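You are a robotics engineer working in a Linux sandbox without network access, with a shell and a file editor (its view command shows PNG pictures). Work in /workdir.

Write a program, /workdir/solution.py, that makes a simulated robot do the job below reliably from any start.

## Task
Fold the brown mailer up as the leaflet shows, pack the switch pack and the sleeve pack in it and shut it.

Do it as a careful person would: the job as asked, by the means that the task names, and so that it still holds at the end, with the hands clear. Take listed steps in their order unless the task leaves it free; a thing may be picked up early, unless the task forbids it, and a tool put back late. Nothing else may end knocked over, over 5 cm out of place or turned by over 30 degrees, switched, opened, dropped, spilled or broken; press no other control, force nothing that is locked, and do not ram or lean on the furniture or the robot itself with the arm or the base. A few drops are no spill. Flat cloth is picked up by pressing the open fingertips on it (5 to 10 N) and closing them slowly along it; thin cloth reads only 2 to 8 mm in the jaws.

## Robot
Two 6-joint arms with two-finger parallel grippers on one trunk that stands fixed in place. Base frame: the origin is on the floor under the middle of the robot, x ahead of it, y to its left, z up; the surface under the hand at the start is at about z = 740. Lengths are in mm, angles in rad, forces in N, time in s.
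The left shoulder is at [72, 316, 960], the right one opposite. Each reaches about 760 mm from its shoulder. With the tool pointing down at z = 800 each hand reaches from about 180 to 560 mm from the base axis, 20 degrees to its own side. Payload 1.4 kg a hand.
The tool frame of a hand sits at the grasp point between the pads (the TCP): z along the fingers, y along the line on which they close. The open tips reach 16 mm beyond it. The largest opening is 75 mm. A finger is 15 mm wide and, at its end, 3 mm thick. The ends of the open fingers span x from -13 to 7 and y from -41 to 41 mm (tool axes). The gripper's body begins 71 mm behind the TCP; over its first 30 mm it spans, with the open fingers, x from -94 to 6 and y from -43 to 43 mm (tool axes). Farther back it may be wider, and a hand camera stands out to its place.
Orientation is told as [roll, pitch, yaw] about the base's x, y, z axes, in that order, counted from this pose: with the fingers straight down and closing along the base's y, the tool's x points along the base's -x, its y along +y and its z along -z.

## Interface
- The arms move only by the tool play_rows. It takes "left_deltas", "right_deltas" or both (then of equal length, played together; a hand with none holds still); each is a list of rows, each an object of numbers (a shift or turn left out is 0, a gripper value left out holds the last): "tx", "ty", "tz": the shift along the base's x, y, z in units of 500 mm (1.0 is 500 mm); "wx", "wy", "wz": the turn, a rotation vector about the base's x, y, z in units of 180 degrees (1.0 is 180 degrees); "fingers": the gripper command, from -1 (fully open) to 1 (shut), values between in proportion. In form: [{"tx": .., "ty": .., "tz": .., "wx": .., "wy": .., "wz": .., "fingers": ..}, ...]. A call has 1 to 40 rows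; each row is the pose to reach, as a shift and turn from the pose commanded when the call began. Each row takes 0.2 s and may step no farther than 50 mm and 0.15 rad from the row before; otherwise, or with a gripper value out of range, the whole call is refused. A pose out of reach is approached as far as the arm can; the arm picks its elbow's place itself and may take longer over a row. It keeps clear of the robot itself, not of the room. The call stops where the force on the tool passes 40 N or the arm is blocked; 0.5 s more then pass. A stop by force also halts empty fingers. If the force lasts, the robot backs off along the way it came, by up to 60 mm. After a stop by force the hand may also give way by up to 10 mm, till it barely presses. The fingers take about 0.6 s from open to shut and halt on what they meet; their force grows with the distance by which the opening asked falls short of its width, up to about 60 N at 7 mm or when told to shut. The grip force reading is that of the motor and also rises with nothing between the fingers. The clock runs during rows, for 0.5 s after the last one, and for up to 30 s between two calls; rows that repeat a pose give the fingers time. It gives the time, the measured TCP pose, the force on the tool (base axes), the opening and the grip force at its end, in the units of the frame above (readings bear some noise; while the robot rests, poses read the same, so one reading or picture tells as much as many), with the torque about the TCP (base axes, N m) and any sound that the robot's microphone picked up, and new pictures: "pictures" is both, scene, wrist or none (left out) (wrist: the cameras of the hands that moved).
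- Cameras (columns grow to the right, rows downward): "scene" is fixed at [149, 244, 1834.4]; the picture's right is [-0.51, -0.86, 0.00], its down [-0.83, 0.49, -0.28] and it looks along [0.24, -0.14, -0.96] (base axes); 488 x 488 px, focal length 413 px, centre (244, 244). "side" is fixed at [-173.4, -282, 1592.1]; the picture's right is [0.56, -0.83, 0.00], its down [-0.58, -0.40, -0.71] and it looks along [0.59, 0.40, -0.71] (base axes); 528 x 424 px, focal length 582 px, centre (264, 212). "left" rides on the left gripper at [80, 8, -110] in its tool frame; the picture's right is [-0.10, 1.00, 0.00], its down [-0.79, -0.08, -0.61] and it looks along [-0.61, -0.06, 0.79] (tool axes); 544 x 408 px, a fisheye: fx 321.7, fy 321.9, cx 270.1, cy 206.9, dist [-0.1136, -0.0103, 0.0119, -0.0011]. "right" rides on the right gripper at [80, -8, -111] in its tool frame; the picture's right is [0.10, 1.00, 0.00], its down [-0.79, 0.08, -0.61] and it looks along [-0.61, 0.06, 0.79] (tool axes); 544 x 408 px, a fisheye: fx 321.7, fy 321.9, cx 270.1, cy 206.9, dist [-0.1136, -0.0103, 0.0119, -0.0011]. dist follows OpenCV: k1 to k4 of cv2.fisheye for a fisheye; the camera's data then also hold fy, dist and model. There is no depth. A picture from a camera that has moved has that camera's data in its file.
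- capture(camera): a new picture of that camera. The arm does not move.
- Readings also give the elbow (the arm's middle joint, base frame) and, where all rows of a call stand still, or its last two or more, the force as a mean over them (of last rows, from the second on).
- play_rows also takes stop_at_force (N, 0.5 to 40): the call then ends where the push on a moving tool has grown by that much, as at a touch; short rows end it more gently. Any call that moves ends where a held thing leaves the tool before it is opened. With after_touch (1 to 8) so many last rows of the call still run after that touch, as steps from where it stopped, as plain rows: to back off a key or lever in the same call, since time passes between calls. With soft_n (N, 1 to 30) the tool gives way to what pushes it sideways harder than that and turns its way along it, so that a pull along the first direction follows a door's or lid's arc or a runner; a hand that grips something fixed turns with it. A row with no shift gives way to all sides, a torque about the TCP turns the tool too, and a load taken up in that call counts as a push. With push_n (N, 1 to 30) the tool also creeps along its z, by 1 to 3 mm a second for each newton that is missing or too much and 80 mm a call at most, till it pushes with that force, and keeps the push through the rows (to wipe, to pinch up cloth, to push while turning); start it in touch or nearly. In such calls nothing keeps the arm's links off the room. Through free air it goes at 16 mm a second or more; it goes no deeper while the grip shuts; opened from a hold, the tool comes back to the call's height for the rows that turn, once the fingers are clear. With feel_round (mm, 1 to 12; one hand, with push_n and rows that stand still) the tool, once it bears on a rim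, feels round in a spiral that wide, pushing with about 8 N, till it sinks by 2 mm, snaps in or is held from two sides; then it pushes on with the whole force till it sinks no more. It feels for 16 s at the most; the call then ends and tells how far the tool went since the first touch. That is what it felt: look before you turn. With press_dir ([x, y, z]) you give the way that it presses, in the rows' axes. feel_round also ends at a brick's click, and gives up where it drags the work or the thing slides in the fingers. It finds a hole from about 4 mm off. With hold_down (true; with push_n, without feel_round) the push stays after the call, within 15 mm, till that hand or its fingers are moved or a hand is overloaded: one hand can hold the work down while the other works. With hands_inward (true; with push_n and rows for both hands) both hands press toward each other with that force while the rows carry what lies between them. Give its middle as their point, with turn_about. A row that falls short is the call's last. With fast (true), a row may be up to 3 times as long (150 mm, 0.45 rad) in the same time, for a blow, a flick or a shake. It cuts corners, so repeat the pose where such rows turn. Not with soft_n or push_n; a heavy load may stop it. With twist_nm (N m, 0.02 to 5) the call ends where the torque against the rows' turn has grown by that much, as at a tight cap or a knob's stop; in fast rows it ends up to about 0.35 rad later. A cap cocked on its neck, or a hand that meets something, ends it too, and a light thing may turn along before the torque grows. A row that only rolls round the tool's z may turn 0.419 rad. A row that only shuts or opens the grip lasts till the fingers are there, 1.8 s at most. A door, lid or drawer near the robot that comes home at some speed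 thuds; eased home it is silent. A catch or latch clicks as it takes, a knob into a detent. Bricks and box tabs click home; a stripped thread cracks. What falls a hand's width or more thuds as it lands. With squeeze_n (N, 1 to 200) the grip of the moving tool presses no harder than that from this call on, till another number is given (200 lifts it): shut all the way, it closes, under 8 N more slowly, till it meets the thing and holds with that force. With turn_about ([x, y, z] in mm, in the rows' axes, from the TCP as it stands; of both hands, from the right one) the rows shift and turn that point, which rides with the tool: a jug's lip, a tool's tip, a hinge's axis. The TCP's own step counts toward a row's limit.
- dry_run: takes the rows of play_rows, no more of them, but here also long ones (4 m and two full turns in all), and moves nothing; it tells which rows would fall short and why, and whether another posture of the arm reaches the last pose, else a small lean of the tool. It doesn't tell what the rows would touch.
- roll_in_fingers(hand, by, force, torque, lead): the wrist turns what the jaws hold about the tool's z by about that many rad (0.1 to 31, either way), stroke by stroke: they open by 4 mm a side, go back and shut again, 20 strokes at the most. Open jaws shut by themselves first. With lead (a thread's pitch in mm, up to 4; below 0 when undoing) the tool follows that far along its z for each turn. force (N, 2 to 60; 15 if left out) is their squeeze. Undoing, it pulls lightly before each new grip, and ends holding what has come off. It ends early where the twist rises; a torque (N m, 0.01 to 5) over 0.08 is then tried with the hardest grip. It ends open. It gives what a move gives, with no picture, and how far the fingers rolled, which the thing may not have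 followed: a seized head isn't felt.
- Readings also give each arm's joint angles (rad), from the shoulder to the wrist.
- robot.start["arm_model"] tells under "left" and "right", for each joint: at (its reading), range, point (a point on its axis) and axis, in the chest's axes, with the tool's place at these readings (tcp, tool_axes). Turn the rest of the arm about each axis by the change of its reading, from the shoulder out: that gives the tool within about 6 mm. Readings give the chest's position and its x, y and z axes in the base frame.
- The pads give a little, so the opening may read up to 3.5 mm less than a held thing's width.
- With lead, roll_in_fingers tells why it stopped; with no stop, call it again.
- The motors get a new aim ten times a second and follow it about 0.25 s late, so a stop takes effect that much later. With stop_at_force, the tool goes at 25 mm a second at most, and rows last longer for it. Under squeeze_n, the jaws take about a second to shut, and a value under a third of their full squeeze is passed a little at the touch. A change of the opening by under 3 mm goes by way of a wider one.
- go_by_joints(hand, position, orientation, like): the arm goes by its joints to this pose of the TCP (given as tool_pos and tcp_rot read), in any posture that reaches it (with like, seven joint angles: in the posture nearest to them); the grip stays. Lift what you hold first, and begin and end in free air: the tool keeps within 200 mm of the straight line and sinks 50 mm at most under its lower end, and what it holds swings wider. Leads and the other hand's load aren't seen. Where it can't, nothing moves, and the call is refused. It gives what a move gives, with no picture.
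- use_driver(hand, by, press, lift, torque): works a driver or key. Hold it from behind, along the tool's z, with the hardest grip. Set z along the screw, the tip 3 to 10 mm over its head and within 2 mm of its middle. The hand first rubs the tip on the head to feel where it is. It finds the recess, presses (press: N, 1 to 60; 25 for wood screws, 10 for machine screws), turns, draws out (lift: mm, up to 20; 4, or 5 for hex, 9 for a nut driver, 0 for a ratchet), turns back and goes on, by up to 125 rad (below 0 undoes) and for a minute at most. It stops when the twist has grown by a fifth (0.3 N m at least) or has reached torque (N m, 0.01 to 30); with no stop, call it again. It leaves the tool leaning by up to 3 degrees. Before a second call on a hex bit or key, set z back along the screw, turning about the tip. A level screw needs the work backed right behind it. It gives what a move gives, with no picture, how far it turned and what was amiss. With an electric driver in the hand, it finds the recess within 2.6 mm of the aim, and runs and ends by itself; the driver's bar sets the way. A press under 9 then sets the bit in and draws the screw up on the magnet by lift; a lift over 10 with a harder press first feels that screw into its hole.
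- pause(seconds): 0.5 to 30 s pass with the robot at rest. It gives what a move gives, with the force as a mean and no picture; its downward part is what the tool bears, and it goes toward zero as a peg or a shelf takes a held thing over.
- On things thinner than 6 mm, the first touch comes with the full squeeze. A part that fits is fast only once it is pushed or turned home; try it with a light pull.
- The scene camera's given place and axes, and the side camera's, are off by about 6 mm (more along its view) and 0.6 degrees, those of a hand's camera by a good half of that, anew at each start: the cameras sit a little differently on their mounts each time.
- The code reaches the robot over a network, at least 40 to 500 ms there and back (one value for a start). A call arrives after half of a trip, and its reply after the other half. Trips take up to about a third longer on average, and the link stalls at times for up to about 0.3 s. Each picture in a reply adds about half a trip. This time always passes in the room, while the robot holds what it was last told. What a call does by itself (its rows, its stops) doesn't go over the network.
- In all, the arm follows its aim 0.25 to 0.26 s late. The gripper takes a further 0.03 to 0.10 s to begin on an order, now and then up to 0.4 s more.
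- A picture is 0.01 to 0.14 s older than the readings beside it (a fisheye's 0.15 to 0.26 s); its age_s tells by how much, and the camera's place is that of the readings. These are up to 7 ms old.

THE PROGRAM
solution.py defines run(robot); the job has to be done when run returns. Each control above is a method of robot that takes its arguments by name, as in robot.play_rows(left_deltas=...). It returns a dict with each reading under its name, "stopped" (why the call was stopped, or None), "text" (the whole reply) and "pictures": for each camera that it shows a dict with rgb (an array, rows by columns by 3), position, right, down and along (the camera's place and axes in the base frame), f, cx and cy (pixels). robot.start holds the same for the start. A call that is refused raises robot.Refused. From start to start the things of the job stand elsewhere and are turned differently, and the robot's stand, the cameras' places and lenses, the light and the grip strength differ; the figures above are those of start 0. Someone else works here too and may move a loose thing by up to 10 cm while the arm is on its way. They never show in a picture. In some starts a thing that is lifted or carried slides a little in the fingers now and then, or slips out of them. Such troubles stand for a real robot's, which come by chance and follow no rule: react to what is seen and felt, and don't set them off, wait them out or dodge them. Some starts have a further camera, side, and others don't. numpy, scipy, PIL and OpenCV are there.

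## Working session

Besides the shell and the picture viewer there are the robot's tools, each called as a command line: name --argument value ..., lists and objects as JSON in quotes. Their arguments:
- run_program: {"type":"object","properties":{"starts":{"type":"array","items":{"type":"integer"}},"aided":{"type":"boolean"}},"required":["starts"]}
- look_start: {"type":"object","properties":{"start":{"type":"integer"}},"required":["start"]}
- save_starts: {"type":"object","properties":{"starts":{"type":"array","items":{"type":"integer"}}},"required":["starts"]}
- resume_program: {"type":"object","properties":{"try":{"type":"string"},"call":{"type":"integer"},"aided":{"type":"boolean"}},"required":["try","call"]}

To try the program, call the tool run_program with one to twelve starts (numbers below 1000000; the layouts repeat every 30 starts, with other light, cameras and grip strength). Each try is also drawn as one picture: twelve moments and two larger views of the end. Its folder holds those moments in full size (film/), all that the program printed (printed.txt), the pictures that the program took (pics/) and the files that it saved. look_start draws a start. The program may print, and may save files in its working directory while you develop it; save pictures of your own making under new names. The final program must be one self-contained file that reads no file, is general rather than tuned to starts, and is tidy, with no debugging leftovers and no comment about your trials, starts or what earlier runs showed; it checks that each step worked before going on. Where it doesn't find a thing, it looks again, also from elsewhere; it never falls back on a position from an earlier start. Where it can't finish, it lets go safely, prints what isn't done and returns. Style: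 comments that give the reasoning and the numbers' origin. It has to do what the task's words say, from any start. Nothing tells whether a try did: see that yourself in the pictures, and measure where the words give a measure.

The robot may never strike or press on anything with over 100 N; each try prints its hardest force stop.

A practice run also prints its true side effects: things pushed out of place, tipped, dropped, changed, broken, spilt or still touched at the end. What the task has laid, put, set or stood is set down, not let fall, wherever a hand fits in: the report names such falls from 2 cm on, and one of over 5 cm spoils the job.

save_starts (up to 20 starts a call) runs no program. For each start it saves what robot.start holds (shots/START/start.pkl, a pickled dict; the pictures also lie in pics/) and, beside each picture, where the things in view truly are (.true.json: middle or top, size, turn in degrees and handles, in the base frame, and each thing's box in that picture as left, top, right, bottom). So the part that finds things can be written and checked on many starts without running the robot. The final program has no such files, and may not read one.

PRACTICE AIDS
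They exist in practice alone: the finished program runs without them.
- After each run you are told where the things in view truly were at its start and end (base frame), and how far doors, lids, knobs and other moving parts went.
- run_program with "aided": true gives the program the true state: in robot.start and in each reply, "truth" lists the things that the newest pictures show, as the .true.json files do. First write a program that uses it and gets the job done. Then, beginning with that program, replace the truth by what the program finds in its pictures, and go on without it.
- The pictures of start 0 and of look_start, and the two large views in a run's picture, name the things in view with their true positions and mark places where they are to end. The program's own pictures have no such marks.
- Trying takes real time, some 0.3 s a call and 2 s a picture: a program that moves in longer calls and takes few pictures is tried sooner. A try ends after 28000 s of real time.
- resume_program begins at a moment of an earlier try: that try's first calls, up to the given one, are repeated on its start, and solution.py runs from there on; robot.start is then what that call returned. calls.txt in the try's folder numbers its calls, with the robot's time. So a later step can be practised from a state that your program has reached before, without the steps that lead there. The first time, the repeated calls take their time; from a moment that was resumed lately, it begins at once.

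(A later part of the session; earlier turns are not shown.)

```bash
cd /workdir; cat dev/h.py dev/dbg.py; for f in dev/e5.py dev/e10.py dev/e11.py dev/e12.py dev/mk.sh dev/r.sh; do echo "## $f"; cat $f; done
```

```text
def bench(s): return s.world.ground() @ pose(turn(Z,90))
def at(s,x,y,h,yaw=0,lean=0,spin=0,at=TIP,B=None): return (bench(s) if B is None else B) @ grip_pose(np.array([x,y,h],float),yaw,lean,spin,at)
def fb(s,*f): return bench(s)[:3,:3]@np.array(f,float)
def show(s,tag,*cams):
    for c in cams: s.view(c)
    G=bench(s)
    s.report(tag,*["%s%s f%s"%(h[0],ii(apply(inv(G),a.tip())),ii(a.felt@G[:3,:3])) for h,a in s.arms.items() if a.tip()[2]<900 and (h in cams or not set(cams)&set(HANDS))])
def ii(v): return "("+",".join("%d"%round(x) for x in v)+")"
def low_corner(R,opening=0,d=-Z):
    c=np.array([(x,y*(opening/2+2),16) for x in (-5,6) for y in (1,-1)]); h=c@R.T@d
    return c[h>h.max()-0.3].mean(0)
def on(s,x,y,h,yaw=0,lean=0,spin=0,opening=0,B=None):
    return at(s,x,y,h,yaw,lean,spin,low_corner(grip_pose(np.zeros(3),yaw,lean,spin)[:3,:3],opening),B)
def shift(T,*d): return pose(None,np.array(d,float).ravel())@T
def brief(s,tag,a,*names,cams=None):
    for c in cams or [a.hand]: s.view(c)
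    tr=dict(s.robot.truth); s.report(tag,quiet=True)
    print(tag,ii(apply(inv(bench(s)),a.tip())),*["%s=%s"%(n,tr.get(n)) for n in names],end="; ")
def hold(s,a,x,y,yaw,lean,spin,F=15,op=75,up=25):
    H=lambda h:on(s,x,y,h,yaw,lean,spin,op)
    s.travel(a,H(up),op); s.move(a,dict(to=H(12),speed=120),H(3),dict(force=(0,0,-F)),speed=35)
def lift(s,a,*d): s.move(a,dict(force=(0,0,0)),shift(a.goal,fb(s,*d)),speed=150)
def put(s,p,R,op=None,at=TIP): return bench(s)@pose(R,np.array(p,float)-R@(at if op is None else low_corner(R,op)))
def ori(yaw,lean,spin): return grip_pose(np.zeros(3),yaw,lean,spin)[:3,:3]
def pry(s,a,name,hx,hy,yaw,r,spin,top,tilt=0,lean=5,F=4.2,op=50):
    d=turn(Z,yaw)@X; H=np.array([hx,hy,0.]); O=turn(np.cross(Z,d),-lean)@turn(d,tilt)@ori(yaw,0,spin)
    def A(t,r=r,F=F,T=0.3,**k):
        c,n=np.cos(rad(t)),np.sin(rad(t)); out=-c*d+n*Z; e=rad(max(t-22,0))
        return dict(to=put(s,H+r*out-1.5*d,O,op),force=fb(s,*(F*(d*np.cos(e)-Z*np.sin(e))+T*(n*d+c*Z))),**k)
    s.travel(a,A(25,r+14)["to"],op)
    for k in range(4):
        s.move(a,A(20,r+14,0,0),A(0,r+5,0,0),A(0,r+5,0,-2.5),A(0,r,4,-2.5),A(0,T=-1.5,rows=3),*[A(t) for t in np.arange(4,top+1,4)],speed=80)
        brief(s,"pry",a,name); s.move(a,A(top-8,r+14,0,0)); brief(s,"off",a,name,"M")
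        if s.last[name]>(30 if 'ear' in name else 8): return
    raise Trouble("pry")
def twist(s,arm,wall,a,e,phi,flip=1,u=112,r=38,out=0,off=0,M=None):
    g=1 if wall=="back" else -1; sg=SIGN[arm.hand]; ear=("bear" if g>0 else "fear")+arm.hand[0].upper()
    F=frames(s.world.floor() if M is None else M,{wall:a,ear:e})
    z=np.array([sg*np.cos(rad(phi)),-g*np.sin(rad(phi)),0]); O=np.c_[np.cross(Z,z),Z,z]
    if O[1,0]*g*flip>0: O=O*[-1,-1,1]
    return F[ear]@pose(O,np.array([-sg*u,g*(56.5+r),0])-O@TIP-out*z+off*Z)
def drag(s,x0,y0=0,psi=0,span=175,n=1,ratio=0.75):
    L,R=s.left,s.right; w=s.world; G=pose(turn(Z,psi),(x0,y0,TABLE))
    for k in range(n):
        B=bench(s); down={}; go={}
        for a in (L,R):
            g=SIGN[a.hand]; p=apply(B,(0,g*span,3)); d=(apply(G,(0,g*span,3))-p)/ratio
            T=grip_pose(p+Z,-g*60,20,g*10); F=3.3*unit(d)-5*Z
            s.travel(a,shift(T,0,0,20),0); go[a]=(T,d,F)
        s.play({a:a.line(dict(to=T,speed=35),dict(force=-5*Z),dict(force=F),dict(to=shift(T,d),force=F,rows=10),dict(force=F,rows=2),dict(force=-3*Z,rows=2),speed=200) for a,(T,d,F) in go.items()})
        s.play({a:a.line(a.goal@pose(None,-60*Z),speed=150) for a in (L,R)})
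        w.expect(x=(x0,12),y=(y0,12),yaw=(psi-90,5))
        s.report("look",s.look("scene",rounds=10),s.look("left","right",rounds=10))
def relook(s,mm=3,cams=("left","right"),**k):
    s.world.loosen(mm,back=2,front=2); s.world.expect(**k); sh=s.look(*cams,rounds=10); s.report("look",sh); assert sh>0.45
def tipat(s,p,yaw,lean,spin,at=TIP): return pose(None,p)@pose(bench(s)[:3,:3])@grip_pose(np.zeros(3),yaw,lean,spin,at)
def ears(s,a,wait=15,only=''):
    g=SIGN[a.hand]; t=a.hand[0].upper(); w=s.world
    for ear,k,o0,o1 in (("bear"+t,1,(-85,50,90),(-20,48,35)),("fear"+t,-1,(-55,32,60),(-75,30,60))):
        if not ear.startswith(only): continue
        def P(e,u=126,off=5):
            o=np.array(o0)+np.clip((e-20)/80,0,1)*(np.array(o1)-o0)
            return tipat(s,apply(w.panels(**{ear:e})[ear],(-g*u,k*82,-off)),g*o[0],o[1],g*o[2])
        e0=w[ear]; s.travel(a,P(e0,172,26),0); s.move(a,P(e0,127,26),*[dict(to=P(e),force=0.8*w.panels(**{ear:e})[ear][:3,2]) for e in np.linspace(e0,150,12)],dict(rows=2,force=0.8*w.panels(**{ear:140})[ear][:3,2]),speed=70); brief(s,ear,a,ear,"M"); print(ii(a.miss())); s.wait(wait)
        s.move(a,*[P(e) for e in (120,95,70)],P(60,130,20),speed=100); w.expect(**{ear:(80,6)})
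    watch(s,a); relook(s,1)
def wall(s,a,name,phi,flip,u,es,top,end=None,wait=0):
    w=s.world; o=s.left if a is s.right else s.right; ear=name[0]+"ear"+a.hand[0].upper(); t0=w[name]
    M0=w.floor(); M1=pose(turn(Z,end[2]-90),(*end[:2],M0[2,3])) if end else M0
    E=lambda t:np.interp(t,(0,45,90,147),es); W=lambda t,**kw:twist(s,a,name,t,E(t),phi,flip,u,M=between(M0,M1,min(t/45,1)),**kw)
    s.travel(a,W(t0,out=50),44 if end else 30); s.move(a,W(t0),speed=50); brief(s,"in",a,ear,"M")
    s.move(a,dict(open=0,rows=3),dict(rows=2)); assert a.opening>1
    if end: off(s,o); watch(s,o)
    s.move(a,*[dict(to=W(t),force=(0,0,-min(9,2+t/12))) for t in np.linspace(t0,top,14)]); brief(s,name+"%d"%top,a,name,"M",cams=["side",o.hand])
    assert a.opening>1; s.wait(wait); t1=92 if wait else 60
    s.move(a,*[dict(to=W(t),force=(0,0,-(t-t1+10)/8)) for t in np.linspace(top,t1,10)]); s.move(a,dict(open=30,rows=3),W(t1,out=45),speed=60)
    if end: w.expect(x=(end[0],10),y=(end[1],10),yaw=(end[2]-90,6))
    w.loosen(3,wingL=8,wingR=8); w.expect(**{name:(t1-6,4),ear:(15 if end else 0,10)})
    s.report("look",s.look("scene",rounds=10),s.look("left","right",rounds=10))
def flap(s,a):
    g=SIGN[a.hand]; t=a.hand[0].upper(); w=s.world
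    pry(s,a,"top"+t,0,g*157.6,-g*90,63,g*90,72); relook(s,1,**{"top"+t:(22,5),"inner"+t:(1,2),"outer"+t:(0,2)})
    P=lambda y,h:at(s,0,g*y,h,-g*90,60,g*90); A=lambda r,t:P(93.2+r*np.cos(rad(t))+3*np.sin(rad(t)),1.5+r*np.sin(rad(t)))
    s.travel(a,P(245,15),0); s.move(a,P(235,5),P(205,5),speed=60); brief(s,"under",a,"inner"+t,"outer"+t)
    s.move(a,A(110,15),A(105,30),A(85,48),A(55,70),A(50,88),A(50,105),dict(rows=2),speed=80); brief(s,"up"+t,a,"inner"+t,"outer"+t,"fear"+t,"M",cams=["side",a.hand])
    s.move(a,A(55,75),A(90,45),A(150,33),speed=100)
    relook(s,1,**{"top"+t:(22,5),"inner"+t:(1,2),"outer"+t:(50,6)})
def floor_hold(s,a,F=14): g=SIGN[a.hand]; hold(s,a,5,g*30,-g*15,28,0,F,50)
def off(s,a,d=25): s.move(a,dict(force=(0,0,0)),a.goal@pose(None,-d*Z),speed=150)
def watch(s,a,op=75): g=SIGN[a.hand]; s.travel(a,grip_pose(np.array([s.world["x"]-70,s.world["y"]+g*200,TABLE+150]),-g*65,42,0),op)
def flap_hold(s,a,F=15):
    g=SIGN[a.hand]
    yaw=max((90,70,50,30),key=lambda y:min(a.room(on(s,0,g*163,0,-g*y,35,0,75)),0.3))
    hold(s,a,0,g*163,-g*yaw,35,0,F)
def roll_pose(s,a,y,h,tilt,op,x=-7,lean=31):
    g=SIGN[a.hand]
    return dict(to=put(s,(x,g*y,h),turn(X,-g*tilt)@ori(0,lean,0),at=TIP-g*op/2*Y),open=op)
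def roll(s,a,dbg=True):
    g=SIGN[a.hand]; t=a.hand[0].upper(); w=s.world
    P=lambda *k,**kw:{**roll_pose(s,a,*k),**kw}
    A=lambda th,tilt,op,r=100:P(93.2+r*np.cos(rad(th))+4*np.sin(rad(th)),1.5+r*np.sin(rad(th)),tilt,op)
    def b(tag):
        if dbg: brief(s,tag+t,a,"outer"+t,"top"+t,"inner"+t,"front","back","M",cams=["side",a.hand]); print("op",a.opening,"f",ii(a.felt),"click" in s.heard)
    s.heard=""
    s.travel(a,P(240,22,50,0)["to"],0); s.move(a,P(228,8,50,0),P(202,8,50,0),speed=60)
    s.move(a,A(15,50,0,105),A(30,45,0),A(45,38,0),*[A(th,np.interp(th,(45,95),(38,0)),np.interp(th,(45,95),(0,75))) for th in np.linspace(50,95,10)],speed=80)
    s.move(a,P(66,96,0,75),P(52,80,0,75),P(49,64,0,75),speed=60)
    s.move(a,P(51,45,0,69),P(56,35,0,58),P(62,30,0,48),speed=50); b("down")
def latch(s,a):
    g=SIGN[a.hand]; t=a.hand[0].upper(); w=s.world
    P=lambda *k,**kw:{**roll_pose(s,a,*k),**kw}
    def b(tag): brief(s,tag+t,a,"outer"+t,"top"+t,"inner"+t,"front","back","M",cams=["side",a.hand]); print("op",a.opening,"f",ii(a.felt),"click" in s.heard)
    F=lambda y,z:fb(s,0,g*y,z)
    s.move(a,P(64,20,0,40,force=F(1,-2)),P(65,13,0,36,force=F(1,-2)),dict(rows=2,force=F(1,-2)),speed=40); b("near")
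    s.move(a,P(74,13,0,22),P(80,13,0,15),P(89,13,0,0),dict(rows=4),speed=40); b("pinch")
    s.move(a,dict(rows=5,open=0),dict(rows=4,force=F(0,-12)),squeeze_n=4); b("push")
    s.move(a,dict(rows=4,open=0,force=F(0,-8)),squeeze_n=200); b("hard")
def front_pose(s,a,t,out=0):
    g=SIGN[a.hand]; w=s.world
    return w.panels(front=t)["front"]@inv(w.panels(front=90)["front"])@at(s,-56.5,g*38,30,-g*90,42,0)@pose(None,-out*Z)
def front_hold(s,a,t,F=8):
    t0=s.world["front"]; s.travel(a,front_pose(s,a,t0,60),30); s.move(a,front_pose(s,a,t0),speed=50)
    s.move(a,dict(open=0,rows=3),dict(rows=2),dict(to=front_pose(s,a,t),force=(0,0,-F),rows=4)); assert a.opening>1; s.world.expect(front=(t,3))
def ear_pose(s,a,t,e,out=0):
    g=SIGN[a.hand]; w=s.world; n="bear"+a.hand[0].upper()
    return w.panels(back=t,**{n:e})[n]@inv(w.panels(back=90,**{n:90})[n])@at(s,33,g*90,28,0,42,0)@pose(None,-out*Z)
def ear_hold(s,a,t=90,F=6):
    w=s.world; n="bear"+a.hand[0].upper(); t0,e=w["back"],w[n]; s.travel(a,ear_pose(s,a,t0,e,55),30); s.move(a,ear_pose(s,a,t0,e),speed=50)
    s.move(a,dict(open=0,rows=3),dict(rows=2),*[ear_pose(s,a,k,e) for k in np.linspace(t0,t,4)],dict(force=(0,0,-F),rows=2)); assert a.opening>1; w.expect(back=(t,3))
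def side_hold(s,a,F=8):
    g=SIGN[a.hand]; T=at(s,-12,g*90,25,0,36,0)
    s.travel(a,shift(T,fb(s,-10,0,52)),34); s.move(a,T,dict(open=0,rows=3),dict(rows=2),dict(force=(0,0,-F)),speed=60); assert a.opening>6
def side_off(s,a): s.move(a,dict(force=(0,0,0)),dict(open=30,rows=3),shift(a.goal,fb(s,-10,0,58)),speed=70)
def slide(s,a,x0,y0,psi,F=8):
    B=bench(s); G=pose(turn(Z,psi),(x0,y0,TABLE)); H=inv(B)@a.goal
    s.move(a,*[dict(to=between(B,G,k)@H,force=(0,0,-1)) for k in np.linspace(0,1,7)],dict(force=(0,0,-F)),speed=80); s.world.expect(x=(x0,4),y=(y0,4),yaw=(psi-90,2))
def pack(s,a,c,yaw,wd):
    g=SIGN[a.hand]; p=np.array([*c,TABLE+4.])
    _,yaw,lean=max((min(a.room(grip_pose(p+60*Z,y,l)),0.25)-l/300,y,l) for y in (yaw,yaw+180) for l in (8,15,22,30))
    T=grip_pose(p,yaw,lean); s.travel(a,shift(T,0,0,40),75); s.move(a,T,speed=50); s.settle(a,within=2); s.move(a,dict(open=0,rows=6),squeeze_n=15); print("pack op",a.opening)
    s.move(a,shift(T,0,0,60)); G=at(s,-3,0,8+(18 if g>0 else 0),-g*90,lean,0); U=shift(G,fb(s,-10,0,85-18*(g>0)))
    a.load=(inv(T)@pose(turn(Z,yaw),p+5*Z),np.array([58,wd/2,9])); s.travel(a,U); a.load=None; s.move(a,shift(G,0,0,12),speed=80); s.settle(a,within=2); s.move(a,G,dict(force=(0,0,-2)),speed=40); brief(s,"put",a,"M","lid",cams=["side",a.hand])
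    s.move(a,dict(open=wd+7,rows=3),squeeze_n=200); s.move(a,U,speed=70); brief(s,"left",a,"M","lid"); print()
def tuck_pose(s,a,t,lam,out=0,phi=40,flip=-1,u=56,r=25):
    sg=SIGN[a.hand]; z=np.array([sg*np.cos(rad(phi)),-np.sin(rad(phi)),0]); O=np.c_[np.cross(Z,z),Z,z]
    if O[1,0]*flip>0: O=O*[-1,-1,1]
    return s.world.panels(tuck=t,lid=lam)["tuck"]@pose(O,np.array([-sg*u,227+r,0])-O@TIP-out*z)
def tuck(s,a,top=115,wait=40):
    w=s.world; K=lambda *k,**kw:tuck_pose(s,a,*k,**kw)
    s.travel(a,K(0,w["lid"],45),34); s.move(a,K(0,w["lid"]),dict(open=0,rows=3),dict(rows=2),speed=50); assert a.opening>1
    s.move(a,*[dict(to=K(t,-t/4.4),force=fb(s,min(t/15,4),0,-2)) for t in np.linspace(0,top,12)],dict(rows=2,force=fb(s,4,0,-2))); brief(s,"tuck",a,"tuck","lid","back","M",cams=["side","right"]); s.wait(wait)
    s.move(a,*[K(t,l) for t,l in ((95,-15),(80,-8),(62,-3))],dict(open=30,rows=3),K(62,-3,50),speed=60); brief(s,"rest",a,"tuck","lid","back","M",cams=["side","left"]); print()
    relook(s,1,tuck=(60,6),lid=(-3,4))
def wing(s,a,wait=25):
    g=SIGN[a.hand]; w=s.world; n="wing"+a.hand[0].upper(); o0,o1=np.array((-75,65,90)),np.array((-20,65,50))
    def P(e,u=118,off=5):
        o=o0+np.clip((e-20)/80,0,1)*(o1-o0); return tipat(s,apply(w.panels(**{n:e})[n],(-g*u,162,-off)),g*o[0],o[1],g*o[2])
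    N=lambda e:0.8*w.panels(**{n:e})[n][:3,2]
    e0=w[n]; s.travel(a,P(e0,165,26),0); s.move(a,P(e0,120,26),*[dict(to=P(e),force=N(e)) for e in np.linspace(e0,158,12)],dict(rows=2,force=N(150)),speed=70); brief(s,n,a,n,"lid","M",cams=["side",a.hand]); s.wait(wait)
    s.move(a,*[P(e) for e in (120,95,70)],P(60,130,20),speed=100); brief(s,"rest",a,n,"lid"); print(); watch(s,a); w.loosen(1,lid=3); relook(s,1,**{n:(88,6)})
def away(s,a): s.travel(a,s.rest_pose(a),75)
def seat(s,a,F=20,x=-10):
    g=SIGN[a.hand]; t=a.hand[0].upper(); s.heard=""; P=lambda h:on(s,x,g*89.5,h,0,31,0)
    s.travel(a,P(78),0); s.move(a,P(70)); s.settle(a); s.move(a,P(63),speed=30)
    for f in (6,12,F): s.move(a,dict(force=(0,0,-f),rows=2)); brief(s,"seat",a,"outer"+t,"top"+t,"inner"+t,"front","back",cams=["side",a.hand]); print("click" in s.heard)
    s.move(a,dict(force=(0,0,0)),P(85)); brief(s,"free",a,"outer"+t,"top"+t,"inner"+t); print()
def wedge(s,a,lam,tau,rA=45,rB=35,op=None,tilt=None,hold="B",force=(0,0,0),lean=28,y=15):
    g=SIGN[a.hand]; F=s.world.panels(lid=lam,tuck=tau); Bi=inv(bench(s))
    A,B=apply(Bi@F["lid"],(-g*y,227-rA,-2)),apply(Bi@F["tuck"],(-g*y,227+rB,-2)); d=A-B
    if tilt is None: tilt=deg(np.arctan2(d[2],d[0]))
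    if op is None: op=min(np.linalg.norm(d),75)
    O=turn(Y,-tilt)@ori(-g*90,lean,0); k=np.sign(O[0,1])*(1 if hold=="A" else -1)
    return dict(to=put(s,A if hold=="A" else B,O,at=np.array([4,k*op/2,16])),open=op,force=fb(s,*force))
def shut(s,a):
    w=s.world; W=lambda *k,**kw:wedge(s,a,*k,**kw); t0=w["tuck"]
    def b(tag): brief(s,tag,a,"lid","tuck","wingL","wingR","front","back","M",cams=["side","left","right"]); print(ii(a.miss()),a.opening)
    s.travel(a,shift(W(0,t0,op=75,tilt=0)["to"],0,0,25),75)
    s.move(a,W(0,t0,op=75,tilt=0),W(10,t0+8,op=75,tilt=0,force=(0,0,-2)),W(25,t0+15,op=75,tilt=0,force=(0,0,-3)),speed=40); b("l25")
    s.move(a,W(35,t0+17,op=75,tilt=-6,force=(0,0,-3)),W(45,t0+20,op=75,tilt=-11,force=(0,0,-3)),speed=40); b("l45")
    s.move(a,W(47,85,force=(0,0,-3)),W(49,95,force=(1,0,-4)),W(52,105,force=(2,0,-5)),W(54,112,force=(3,0,-5)),speed=40); b("l54")
    s.move(a,W(60,112,force=(3,0,-5)),W(66,112,force=(3,0,-5)),W(70,110,force=(3,0,-5)),speed=40); b("l70"); s.check("l70")
    s.move(a,W(71,100,op=75,tilt=15,hold="A",force=(-1,0,-7)),dict(rows=2,force=fb(s,-1,0,-7)),speed=40); b("l71")
    s.move(a,W(80,100,op=75,tilt=8,hold="A",force=(-1,0,-10)),W(92,100,op=75,tilt=0,hold="A",force=(0,0,-14)),speed=40); b("l90")
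    s.move(a,dict(force=(0,0,0)),shift(a.goal,0,0,50),speed=40); b("free")

import pickle, os, traceback, glob, copy
np.set_printoptions(precision=1, suppress=True, linewidth=200)
SHORT={"front wall":"front","back wall":"back","lid":"lid","tuck flap":"tuck"}
for _a,_b in (("left","L"),("right","R")):
    for _c,_d in (("front ear","fear"),("back ear","bear"),("lid wing","wing"),("outer wall","outer"),("wall top","top"),("inner wall","inner")): SHORT[_a+" "+_c]=_d+_b
class Logged:
    def __init__(s, robot):
        s._r = robot; s.start = robot.start; s.Refused = robot.Refused; s.n=0; s.truth={}; s.t=0
    def __getattr__(s, n):
        if n.startswith("_"): raise AttributeError(n)
        f = getattr(s._r, n)
        def g(**k):
            r = f(**k); s.n+=1; s.t=r.get("t",s.t)
            for l in r["text"].split("\n"):
                if l and not l.startswith(('t:','left_','right_','chest','truth','taken','stops so')) and 'joints allow' not in l and n!="capture": print("   #",s.n,l[:160])
            if r.get("pictures"):
                for t in r.get("truth",[]):
                    if t["name"][13:] in SHORT: s.truth[SHORT[t["name"][13:]]]=t["now"]
                    if t["name"]=="brown mailer": s.truth["M"]=(*map(int,t["centre"]),int(t["yaw"]),int(t["tilt"]))
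                    if t["name"].endswith("pack"): s.__dict__.setdefault("packs",{})[t["name"]]=t
            return r
        return g
class Dev:
    shots=0
    def view(s,name):
        v=super().view(name); s.__dict__.setdefault("fresh",[]).append(v); return v
    def _send(s,steps,options):
        q0={a:a.q.copy() for a in steps[0]}
        try: return super()._send(steps,options)
        finally:
            for a in steps[0]:
                g=s.world.true_joints(a.hand,a.goal); n=s.world.true_joints(a.hand,a.now())
                if g is None or n is None: continue
                f=lambda v:" ".join("%6.2f"%x for x in v)
                open("joints.txt","a").write("%3d %s %2d | mv %s | strain %s | lag %s | short %s | F %s | felt %s | miss %s | q %s\n"%(s.robot.n,a.hand[0],len(steps),f(deg(a.q-q0[a])),f(deg(a.strain())),f(a.lag),f(deg(g-n)),f(a.force),f(a.felt),f(a.miss()),f(a.q)))
    def report(s,tag,*a,quiet=False):
        w=s.world; tr=s.robot.truth
        line="%d t%d %s %s | %.1f %.1f %.1f %s"%(s.robot.n,s.robot.t,tag," ".join("%.2f"%x if isinstance(x,float) else str(x) for x in a),w["x"],w["y"],w["yaw"]," ".join("%s=%.0f"%(n,w[n]) for n in NAMES[1:] if abs(w[n])>2))
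        if tr: line+=" || "+" ".join("%s=%s"%(k,v if k=="M" or abs(v)<5 else round(v)) for k,v in sorted(tr.items()) if k=="M" or abs(v)>=1)
        open("report.txt","a").write(line+"\n")
        if not quiet and tag!="cal" and not QUIET: print(line)
        vs=[]
        for v in s.__dict__.get("fresh",[]):
            u=copy.copy(v); u.soft=None; vs.append(u.__dict__)
        pickle.dump(dict(n=s.robot.n,tag=tag,views=vs,world=dict(w.__dict__),truth=dict(tr),arms={h:(a.now(),a.opening,a.q) for h,a in s.arms.items()}),open("shots.pkl","ab"))
        s.fresh=[]; s.__dict__.setdefault('last',{}).update(tr); s.robot.truth={}
    def peek(s,tag,*cams):
        for c in cams: s.view(c)
        G=s.world.ground()
        s.report(tag,*["%s%s f%s"%(h[0],apply(inv(G),a.tip()).round().astype(int),(a.felt@G[:3,:3]).round().astype(int)) for h,a in s.arms.items() if a.tip()[2]<900])
    def check(s,tag):
        st={k:v for k,v in s.__dict__.items() if k not in("robot","world","arms","left","right","views","overview","fresh")}
        d=dict(st=st,world=s.world.__dict__,arms={h:{k:v for k,v in a.__dict__.items() if k!="world"} for h,a in s.arms.items()},overview=[v.__dict__ for v in s.__dict__.get("overview",[])])
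        r=s.robot.pause(seconds=0.5); d["n"]=s.robot.n; d["tag"]=tag; d["key"]=np.r_[r["t"],r["left_tool_pos"],r["right_tool_pos"]]
        pickle.dump(d,open("ck_%s.pkl"%tag,"wb")); open("report.txt","a").write("CHECKPOINT %s call %d\n"%(tag,s.robot.n))
        open("/workdir/dev/ck.txt","a").write(" ".join(map(str,d["key"]))+" "+os.path.abspath("ck_%s.pkl"%tag)+"\n")
        if not QUIET: print("CHECKPOINT",tag,"call",s.robot.n)
QUIET=False
def begin(robot,cls):
    robot=Logged(robot); C=type("D",(Dev,cls),{}); r=robot.start
    if r["t"]==0: return C(robot),None
    key=np.r_[r["t"],r["left_tool_pos"],r["right_tool_pos"]]
    e,_,f=min((np.abs(np.array(l.split()[:7],float)-key).sum(),-i,l.split()[7]) for i,l in enumerate(open("/workdir/dev/ck.txt")))
    d=pickle.load(open(f,"rb")); print("resumed",f,"mismatch %.1f"%e)
    s=C.__new__(C); s.things={}; s.__dict__.update(d["st"]); s.robot=robot; robot.n=d["n"]; s.world=World(); s.world.__dict__.update(d["world"]); s.arms={}
    for h in HANDS:
        a=Arm.__new__(Arm); a.__dict__.update(d["arms"][h]); a.world=s.world; a.read(r); s.arms[h]=a
    s.left,s.right=s.arms.values(); s.overview=[]
    for v in d["overview"]: u=View.__new__(View); u.__dict__.update(v); s.overview.append(u)
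    return s,d["tag"]
## dev/e5.py
def run(robot):
    s,tag=begin(robot,Setup)
    t=time.process_time()
    s.find_mailer(); s.report("found",time.process_time()-t)
    for a in s.arms.values(): s.calibrate(a)
    s.report("side",s.world.fit(s.overview[1:],rounds=10),time.process_time()-t)
    s.check("cal")
## dev/e10.py
QUIET=True
def run(robot):
    s,tag=begin(robot,Setup); L,R=s.left,s.right; w=s.world
    if tag=="wings":
        seat(s,L,x=-25); watch(s,L); relook(s,1); s.check("seated")
    shut(s,L)
## dev/e11.py
QUIET=True
def run(robot):
    s,tag=begin(robot,Setup)
    L,R=s.left,s.right; w=s.world
    if tag=="back":
        w.expect(wingL=(-17,3),bearR=(-8,3))
        drag(s,430,15,18); flap_hold(s,L,18); relook(s,2)
        pry(s,R,"fearR",-82,-90,90,52.3,-90,72); relook(s,1,fearR=(38,8))
        wall(s,R,"front",40,-1,112,(42,35,0,-22),105,(435,0,6)); s.check("front1"); tag="front1"
    if tag=="front1":
        flap_hold(s,R,16); relook(s,2)
        wall(s,L,"front",36,1,120,(10,8,0,-22),150,wait=50); s.check("front"); tag="front"
    if tag=="front":
        ears(s,L)
        flap_hold(s,L,14); off(s,R); ears(s,R); s.check("ears"); tag="ears"
    if tag=="ears":
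        flap(s,R); floor_hold(s,R); off(s,L); flap(s,L); s.check("flaps")
## dev/e12.py
QUIET=True
def run(robot):
    s,tag=begin(robot,Setup)
    L,R=s.left,s.right; w=s.world
    if tag=="front":
        w.expect(fearR=(-4,3)); off(s,R); drag(s,400,5,0); flap_hold(s,R,14); watch(s,L); relook(s,2); s.check("e0"); tag="e0"
    if tag=="e0":
        ears(s,L)
        floor_hold(s,L); off(s,R); ears(s,R); s.check("ears"); tag="ears"
    if tag=="ears":
        pry(s,R,"topR",0,-157.6,90,63,-90,72); relook(s,1,topR=(22,5),innerR=(1,2),outerR=(0,2)); s.check("pried")
## dev/mk.sh
#!/bin/bash
cd /workdir; cat src/*.py dev/dbg.py "$@" > solution.py; python3 -m py_compile solution.py
## dev/r.sh
#!/bin/bash
tail -n ${2:-30} /workdir/runs/$1*/report.txt | sed -E 's/ [a-zA-Z]+=-?[0-2]\.[0-9]//g; s/fear/f/g; s/bear/b/g; s/outer/o/g; s/inner/i/g; s/ top/ t/g; s/wing/w/g; s/, /,/g' | cut -c1-230
```

```bash
cd /workdir; for f in dev/q.py dev/q2.py dev/off.py dev/v.py dev/j.py; do echo "## $f"; cat $f; done; ls runs | tail -5; grep CHECK runs/064*/report.txt
```

```text
## dev/q.py
"""offline queries: from q import *"""
import glob
for _f in sorted(glob.glob('/workdir/src/*.py')): exec(open(_f).read())
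from scipy.spatial import ConvexHull
np.set_printoptions(precision=2,suppress=True,linewidth=200)
B=pose(None,(415,0,TABLE))
def setB(x,y=0,yaw=0): B[:]=pose(turn(Z,yaw),(x,y,TABLE))
def P(x,y,h,yaw=0,lean=0,spin=0,at=TIP): return B@grip_pose(np.array([x,y,h],float),yaw,lean,spin,np.array(at,float))
_g=np.stack(np.meshgrid(np.arange(-224,224,2.),np.arange(-118,284,2.)),-1).reshape(-1,2); _l=panel_at(_g)
def card(**ang):
    for k in list(ang):
        if k+"L" in NAMES: ang.setdefault(k+"L",ang[k]); ang.setdefault(k+"R",ang[k])
    return frames(B@pose(turn(Z,-90),(0,0,HALF)),ang)
def sdist(solids,pts):
    return np.array([(pts@(e:=ConvexHull(s).equations)[:,:3].T+e[:,3]).max(1).min() for s in solids])
PART=["f+"]*5+["f-"]*5+["body","wrist","stalk","cam","upper","fore","w1","w2"]
def solids(hand,T,op):
    q=joints_for(hand,T); return list(apply(T,hand_solids(op)))+([] if q is None else arm_solids(chain(hand,q)))
def rm(hand,T):
    q=joints_for(hand,T)
    return -9 if q is None else round(float(min((q-LIMITS[:,0]).min(),(LIMITS[:,1]-q).min())),2)
def _pts(S): return np.concatenate([(s[:,None,None]*t[:,None]+s[None,:,None]*(1-t[:,None])).reshape(-1,3) for s in S for t in [np.linspace(0,.5,6)]])
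def clr(hand,T,op=0,lim=15,**ang):
    S=solids(hand,T,op); F=card(**ang); out=["room %s"%rm(hand,T)]
    for i,n in enumerate(NAMES):
        d=sdist(S,apply(F[n],np.c_[_g[_l==i],np.zeros((_l==i).sum())]))-HALF
        if d.min()<lim: out.append("%s:%s%d=%.0f"%(n,PART[d.argmin()],d.argmin()%5,d.min()))
    z=np.array([s[:,2].min()-TABLE for s in S]); z[[0,5]]=99
    if z.min()<lim: out.append("table:%s=%.0f"%(PART[z.argmin()],z.min()))
    p=_pts(S[:14]+S[16:]); d=np.maximum(p[:,0]-160,np.maximum(830-p[:,2],p[:,2]-900)).min()
    if d<40: out.append("slab=%.0f"%d)
    return " ".join(out)
def hh(TL,opL,TR,opR):
    a,b=solids("left",TL,opL),solids("right",TR,opR); d,e=sdist(a,_pts(b)),sdist(b,_pts(a))
    return "%s/%s %.0f"%(PART[d.argmin()],PART[e.argmin()],min(d.min(),e.min()))
def draw(hands,out='/workdir/dev/a.png',sc=1.0,**ang):
    ims=[]; F=card(**ang)
    for A,o in (([[0,-1,0],[-1,0,0]],(250,200)),([[0,-1,0],[0,0,-1]],(250,330)),([[1,0,0],[0,0,-1]],(220,330))):
        im=np.full((int(360*sc),int(500*sc),3),255,np.uint8); pr=lambda p:((apply(inv(B),p)@np.array(A).T+o)*sc).astype(np.int32)
        for n in NAMES: cv2.polylines(im,[pr(apply(F[n],[(*p,0) for p in PANELS[n][3]]))],True,(30,90,160),1,cv2.LINE_AA)
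        for h,T,op in hands:
            for s in solids(h,T,op): cv2.polylines(im,[cv2.convexHull(pr(s))],True,(200,60,0) if h=="left" else (0,140,0),1,cv2.LINE_AA)
        ims.append(im)
    cv2.imwrite(out,np.hstack(ims))
# fast clearance: card points against the hand's solids in the tool frame
_g5=np.stack(np.meshgrid(np.arange(-224,224,6.),np.arange(-118,284,6.)),-1).reshape(-1,2); _l5=panel_at(_g5)
PT={n:np.r_[np.c_[_g5[_l5==i],np.zeros((_l5==i).sum())],RIM_AT[RIM_PANEL==i]] for i,n in enumerate(NAMES)}
import functools
@functools.lru_cache(None)
def _planes(op):
    out=[]
    for s in hand_solids(op):
        e=np.unique(ConvexHull(s).equations.round(4),axis=0); out.append(np.r_[e,np.repeat(e[:1],10-len(e),0)])
    return np.array(out)
_ARM=[(2,(-40,280),(-40,40),(20,100)),(3,(-32,105),(-33,33),(-32,94)),(4,(-32,70),(-32,32),(-32,40))]
def fast(hand,T,op,F,skip=()):
    """room(rad), card clearance, table clearance, slab clearance"""
    q=joints_for(hand,T)
    if q is None: return -9,-99,-99,-99,""
    room=min((q-LIMITS[:,0]).min(),(LIMITS[:,1]-q).min()); E=_planes(op); Ti=inv(T); best=(99,""); links=chain(hand,q)
    for n in NAMES:
        W=apply(F[n],PT[n]); p=apply(Ti,W)
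        k=(abs(p[:,1])<80)&(p[:,2]<40)&(abs(p[:,0])<135)
        if k.any():
            d=(np.einsum("spj,nj->spn",E[:,:,:3],p[k])+E[:,:,3:]).max(1).min(1)-HALF
            if n in skip: d[[0,1,5,6]]=99
            best=min(best,(d.min(),n+":"+PART[d.argmin()]+str(d.argmin()%5)))
        if W[:,2].max()>TABLE+70:
            for j,*b in _ARM:
                b=np.array(b); p=apply(inv(links[j]),W); best=min(best,(np.maximum(b[:,0]-p,p-b[:,1]).max(1).min(),n+":arm%d"%j))
    S=np.array(list(apply(T,hand_solids(op)))+arm_solids(links)[2:])
    z=S[:,:,2].min(1)-TABLE; z[[0,5]]=99
    p=_pts(S[10:]); sl=np.maximum(p[:,0]-160,np.maximum(830-p[:,2],p[:,2]-900)).min()
    return room,best[0],z.min(),sl,best[1]
def tw(wall,a,e,phi,flip=1,u=100,r=26,out=0,off=0,side="L",**ang):
    g=1 if wall=="back" else -1; ear=("bear" if g>0 else "fear")+side; sg=1 if side=="L" else -1
    F=card(**{**ang,wall:a,ear:e})
    z=np.array([sg*np.cos(rad(phi)),-g*np.sin(rad(phi)),0]); O=np.c_[np.cross(Z,z),Z,z]
    if O[1,0]*g*flip>0: O=O*[-1,-1,1]
    return pose(None,F[wall][:3,:3]@(-out*z+off*Z))@F[ear]@pose(O,np.array([-sg*u,g*(56.5+r),0])-O@TIP),F,(ear,wall)
_W=World()
def mkarm(hand):
    a=Arm.__new__(Arm); a.hand=hand; a.world=_W; return a
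def other(hand,T,op): return np.unique((crust(solids(hand,T,op))/8).round(),axis=0)*8
def best(hand,samples,op,grid,oth=None,n=3,at=TIP):
    """samples: (world point, frames, skip)"""
    out=[]; A=mkarm(hand)
    for g in grid:
        w=(99,"")
        for k,(p,F,skip) in enumerate(samples):
            T=pose(None,p)@pose(B[:3,:3])@grip_pose(np.zeros(3),*g,at=np.array(at,float))
            if rm(hand,T)<0.15: w=(-99,"room"); break
            r=fast(hand,T,op,F,skip); w=min(w,(r[1],r[4]+"@%d"%k),(r[2],"table"),(r[3]-10,"slab"),(r[0]*100-10,"room"))
            if oth is not None: w=min(w,(A.clearance(T,[op],oth)-15,"arm@%d"%k))
            if w[0]<-10: break
        out.append((round(w[0]),g,w[1]))
    return sorted(out,reverse=True)[:n]
import itertools
def grid(*a): return list(itertools.product(*a))
## dev/q2.py
from q import *
BOX=dict(front=87,back=89,fear=90,bear=90,outer=90,top=80,inner=100)
def ori(yaw,lean,spin): return grip_pose(np.zeros(3),yaw,lean,spin)[:3,:3]
def tk(t,lam,phi,flip,u,r,sg=1):
    F=card(**BOX,tuck=t,lid=lam); z=np.array([sg*np.cos(rad(phi)),-np.sin(rad(phi)),0]); O=np.c_[np.cross(Z,z),Z,z]
    if O[1,0]*flip>0: O=O*[-1,-1,1]
    return F["tuck"]@pose(O,np.array([-sg*u,227+r,0])-O@TIP),F
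## dev/off.py
"""offline rig from a checkpoint: from off import *; s=load(run,tag)"""
from v import *
exec(open('/workdir/dev/h.py').read())
def load(run,tag,cls=None):
    d=pickle.load(open(glob.glob('/workdir/runs/%s*'%run)[0]+'/ck_%s.pkl'%tag,'rb')); C=cls or Setup
    s=C.__new__(C); s.things={}; s.__dict__.update(d["st"]); s.world=World(); s.world.__dict__.update(d["world"]); s.arms={}
    for h in HANDS:
        a=Arm.__new__(Arm); a.__dict__.update(d["arms"][h]); a.world=s.world; s.arms[h]=a
    s.left,s.right=s.arms.values(); return s
def teleport(a,T,op=None):
    a.goal=T; a.q=a.world.reading_for(a.hand,a.world.true_joints(a.hand,T),np.zeros(6)); a.told=chain(a.hand,a.q)[-1]
    if op is not None: a.opening=op
## dev/v.py
"""v.py RUN cols scale [crop=x0,y0,x1,y1] [m] tag:cam ...  -> dev/a.png ; m = overlay model"""
import sys,pickle; sys.path.insert(0,'/workdir/dev')
from q import *
def shots(run):
    f=open(glob.glob('/workdir/runs/%s*'%run)[0]+'/shots.pkl','rb'); out=[]
    while True:
        try: out.append(pickle.load(f))
        except EOFError: return out
def mkview(d):
    v=View.__new__(View); v.__dict__.update(d); v.soft=cv2.GaussianBlur(v.rgb.astype(np.float32),(0,0),0.7); return v
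def mkworld(s):
    w=World(); w.__dict__.update({k:(v.copy() if hasattr(v,'copy') else v) for k,v in s['world'].items()}); return w
def paint(v,w,sc,crop=None,model=True,label=""):
    im=cv2.resize(v.rgb[...,::-1],None,fx=sc,fy=sc,interpolation=cv2.INTER_CUBIC if sc>1 else cv2.INTER_AREA)
    if model:
        F=w.panels()
        for n in NAMES:
            o=np.array(PANELS[n][3],float); o=np.concatenate([np.linspace(a,b,6) for a,b in zip(o,np.roll(o,-1,0))])
            cv2.polylines(im,[((v.project(v.T,apply(F[n],np.c_[o,np.zeros(len(o))]))+.5)*sc*8).astype(np.int32)],True,(0,255,255),1,cv2.LINE_AA,3)
    if crop is None and v.name not in HANDS:
        c=v.project(v.T,apply(w.floor(),(0,30,40))); r=210*v.f[0]/np.linalg.norm(v.T[:3,3]-w.floor()[:3,3])
        k=408/(2*r); im=cv2.warpAffine(im,np.array([[k,0,(272-c[0]*k)*sc],[0,k,(204-c[1]*k)*sc]]),(int(544*sc),int(408*sc)),flags=cv2.INTER_CUBIC)
    elif crop: im=im[int(crop[1]*sc):int(crop[3]*sc),int(crop[0]*sc):int(crop[2]*sc)].copy()
    cv2.putText(im,label,(3,12),0,0.45,(255,255,255),1,cv2.LINE_AA); return im
def sheet(ims,cols):
    h,w=max(i.shape[0] for i in ims),max(i.shape[1] for i in ims); S=np.zeros((h*-(-len(ims)//cols),w*cols,3),np.uint8)
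    for k,i in enumerate(ims): S[k//cols*h:k//cols*h+i.shape[0],k%cols*w:k%cols*w+i.shape[1]]=i
    cv2.imwrite('/workdir/dev/a.png',S)
if __name__=="__main__":
    S=shots(sys.argv[1]); crop=None; model=False; ims=[]
    for a in sys.argv[4:]:
        if a=="m": model=not model
        elif a.startswith("crop="): crop=eval(a[5:] or "None")
        else:
            t,c=a.split(":"); s,d=[(s,d) for s in S if t in (s['tag'],str(s['n'])) for d in s['views'] if d['name'].startswith(c)][-1]
            ims.append(paint(mkview(d),mkworld(s),float(sys.argv[3]),crop,model,a))
    sheet(ims,int(sys.argv[2]))
## dev/j.py
"""j.py RUN from to: force implied by strain"""
import sys; sys.path.insert(0,'/workdir/dev')
from q import *
np.set_printoptions(precision=1)
for l in open(glob.glob('/workdir/runs/%s*'%sys.argv[1])[0]+'/joints.txt'):
    p=l.split('|')
    if not int(sys.argv[2])<=int(p[0].split()[0])<=int(sys.argv[3]): continue
    g=lambda i:np.array(p[i].split()[1:],float); h="left" if p[0].split()[1]=="l" else "right"
    K=chain(h,g(8)); J=jacobian(h,K,apply(K[-1],TIP)); s=rad(g(2))-DRAG*np.clip(g(1)/.3,-1,1)-SAG*weight_torques(h,K)/STIFF
    F=np.linalg.lstsq(J/(STIFF*DRAG)[:,None],s/DRAG,rcond=None)[0]
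    print(p[0],"strain",g(2),"ff",g(5),"est",F,"miss",g(7))
060_start26
061_start26
062_start26
063_start26
064_start26
CHECKPOINT seated call 406
CHECKPOINT l70 call 424
```

```bash
cd /workdir; bash dev/r.sh 064 20; cd dev; python3 v.py 064 3 0.85 l25:side l25:left l25:right l45:side l45:left l45:right
```

```text
394 t1000 seat  | 395.3 -0.4 -90.1 front=86 back=87 lid=-3 tuck=62 fR=89 bR=89 wR=88 oR=90 tR=86 iR=101 fL=89 bL=89 wL=86 oL=90 tL=85 iL=101 || M=(398,5,741,-90,0) back=85 fL=90 front=86 iL=100 iR=99 oL=90 oR=90 tL=79 tR=80 tuck=6
397 t1002 seat  | 395.3 -0.4 -90.1 front=86 back=87 lid=-3 tuck=62 fR=89 bR=89 wR=88 oR=90 tR=86 iR=101 fL=89 bL=89 wL=86 oL=90 tL=85 iL=101 || M=(398,5,741,-90,0) back=85 fL=90 front=86 iL=96 iR=99 oL=90 tL=84 tR=80 tuck=60 wL=79
400 t1003 seat  | 395.3 -0.4 -90.1 front=86 back=87 lid=-3 tuck=62 fR=89 bR=89 wR=88 oR=90 tR=86 iR=101 fL=89 bL=89 wL=86 oL=90 tL=85 iL=101 || M=(398,5,741,-90,0) back=85 fL=90 front=86 iL=88 iR=99 oL=90 tL=92 tR=80 tuck=60 wL=79
402 t1006 free  | 395.3 -0.4 -90.1 front=86 back=87 lid=-3 tuck=62 fR=89 bR=89 wR=88 oR=90 tR=86 iR=101 fL=89 bL=89 wL=86 oL=90 tL=85 iL=101 || M=(398,5,741,-90,0) back=85 fL=90 fR=90 front=86 iL=88 oL=90 tL=91 tR=80 tuck=60 wL=79
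405 t1010 look 0.76 | 396.6 -1.5 -90.2 front=86 back=86 lid=-3 tuck=62 fR=89 bR=89 wR=88 oR=90 tR=86 iR=101 fL=89 bL=89 wL=86 oL=90 tL=85 iL=101 || M=(398,5,741,-90,0) bL=90 bR=90 fL=90 fR=90 front=86 iL=88 iR=99 oL=90 oR=90 tL=91
CHECKPOINT seated call 406
411 t1023 l25  | 396.6 -1.5 -90.2 front=86 back=86 lid=-3 tuck=62 fR=89 bR=89 wR=88 oR=90 tR=86 iR=101 fL=89 bL=89 wL=86 oL=90 tL=85 iL=101 || M=(398,5,741,-90,0) back=91 bL=90 fL=90 front=86 iL=89 iR=99 lid=15 oL=90 tL=90 tR=80 t
415 t1026 l45  | 396.6 -1.5 -90.2 front=86 back=86 lid=-3 tuck=62 fR=89 bR=89 wR=88 oR=90 tR=86 iR=101 fL=89 bL=89 wL=86 oL=90 tL=85 iL=101 || M=(385,5,741,-86,0) back=91 fL=90 front=86 iL=89 iR=99 lid=3.5 oL=90 tL=90 tR=80 tuck=6
419 t1030 l54  | 396.6 -1.5 -90.2 front=86 back=86 lid=-3 tuck=62 fR=89 bR=89 wR=88 oR=90 tR=86 iR=101 fL=89 bL=89 wL=86 oL=90 tL=85 iL=101 || M=(374,4,741,-86,0) back=91 fL=90 front=86 iL=89 iR=99 lid=3.5 oL=90 tL=90 tR=80 tuck=7
423 t1032 l70  | 396.6 -1.5 -90.2 front=86 back=86 lid=-3 tuck=62 fR=89 bR=89 wR=88 oR=90 tR=86 iR=101 fL=89 bL=89 wL=86 oL=90 tL=85 iL=101 || M=(375,4,741,-85,0) back=91 fL=90 front=86 iL=89 iR=99 lid=18 oL=90 tL=90 tR=80 tuck=82
CHECKPOINT l70 call 424
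428 t1035 l71  | 396.6 -1.5 -90.2 front=86 back=86 lid=-3 tuck=62 fR=89 bR=89 wR=88 oR=90 tR=86 iR=101 fL=89 bL=89 wL=86 oL=90 tL=85 iL=101 || M=(376,4,741,-86,0) back=91 fL=90 front=86 iL=89 iR=99 lid=20 oL=90 tL=90 tR=80 tuck=88
432 t1037 l90  | 396.6 -1.5 -90.2 front=86 back=86 lid=-3 tuck=62 fR=89 bR=89 wR=88 oR=90 tR=86 iR=101 fL=89 bL=89 wL=86 oL=90 tL=85 iL=101 || M=(378,4,754,-86,13) back=91 fL=90 front=86 iL=89 iR=99 lid=25 oL=90 tL=90 tR=80 tuck=9
436 t1041 free  | 396.6 -1.5 -90.2 front=86 back=86 lid=-3 tuck=62 fR=89 bR=89 wR=88 oR=90 tR=86 iR=101 fL=89 bL=89 wL=86 oL=90 tL=85 iL=101 || M=(357,7,741,-85,0) back=91 fL=90 front=86 iL=89 iR=99 lid=11 oL=90 tL=90 tR=80 tuck=6
```

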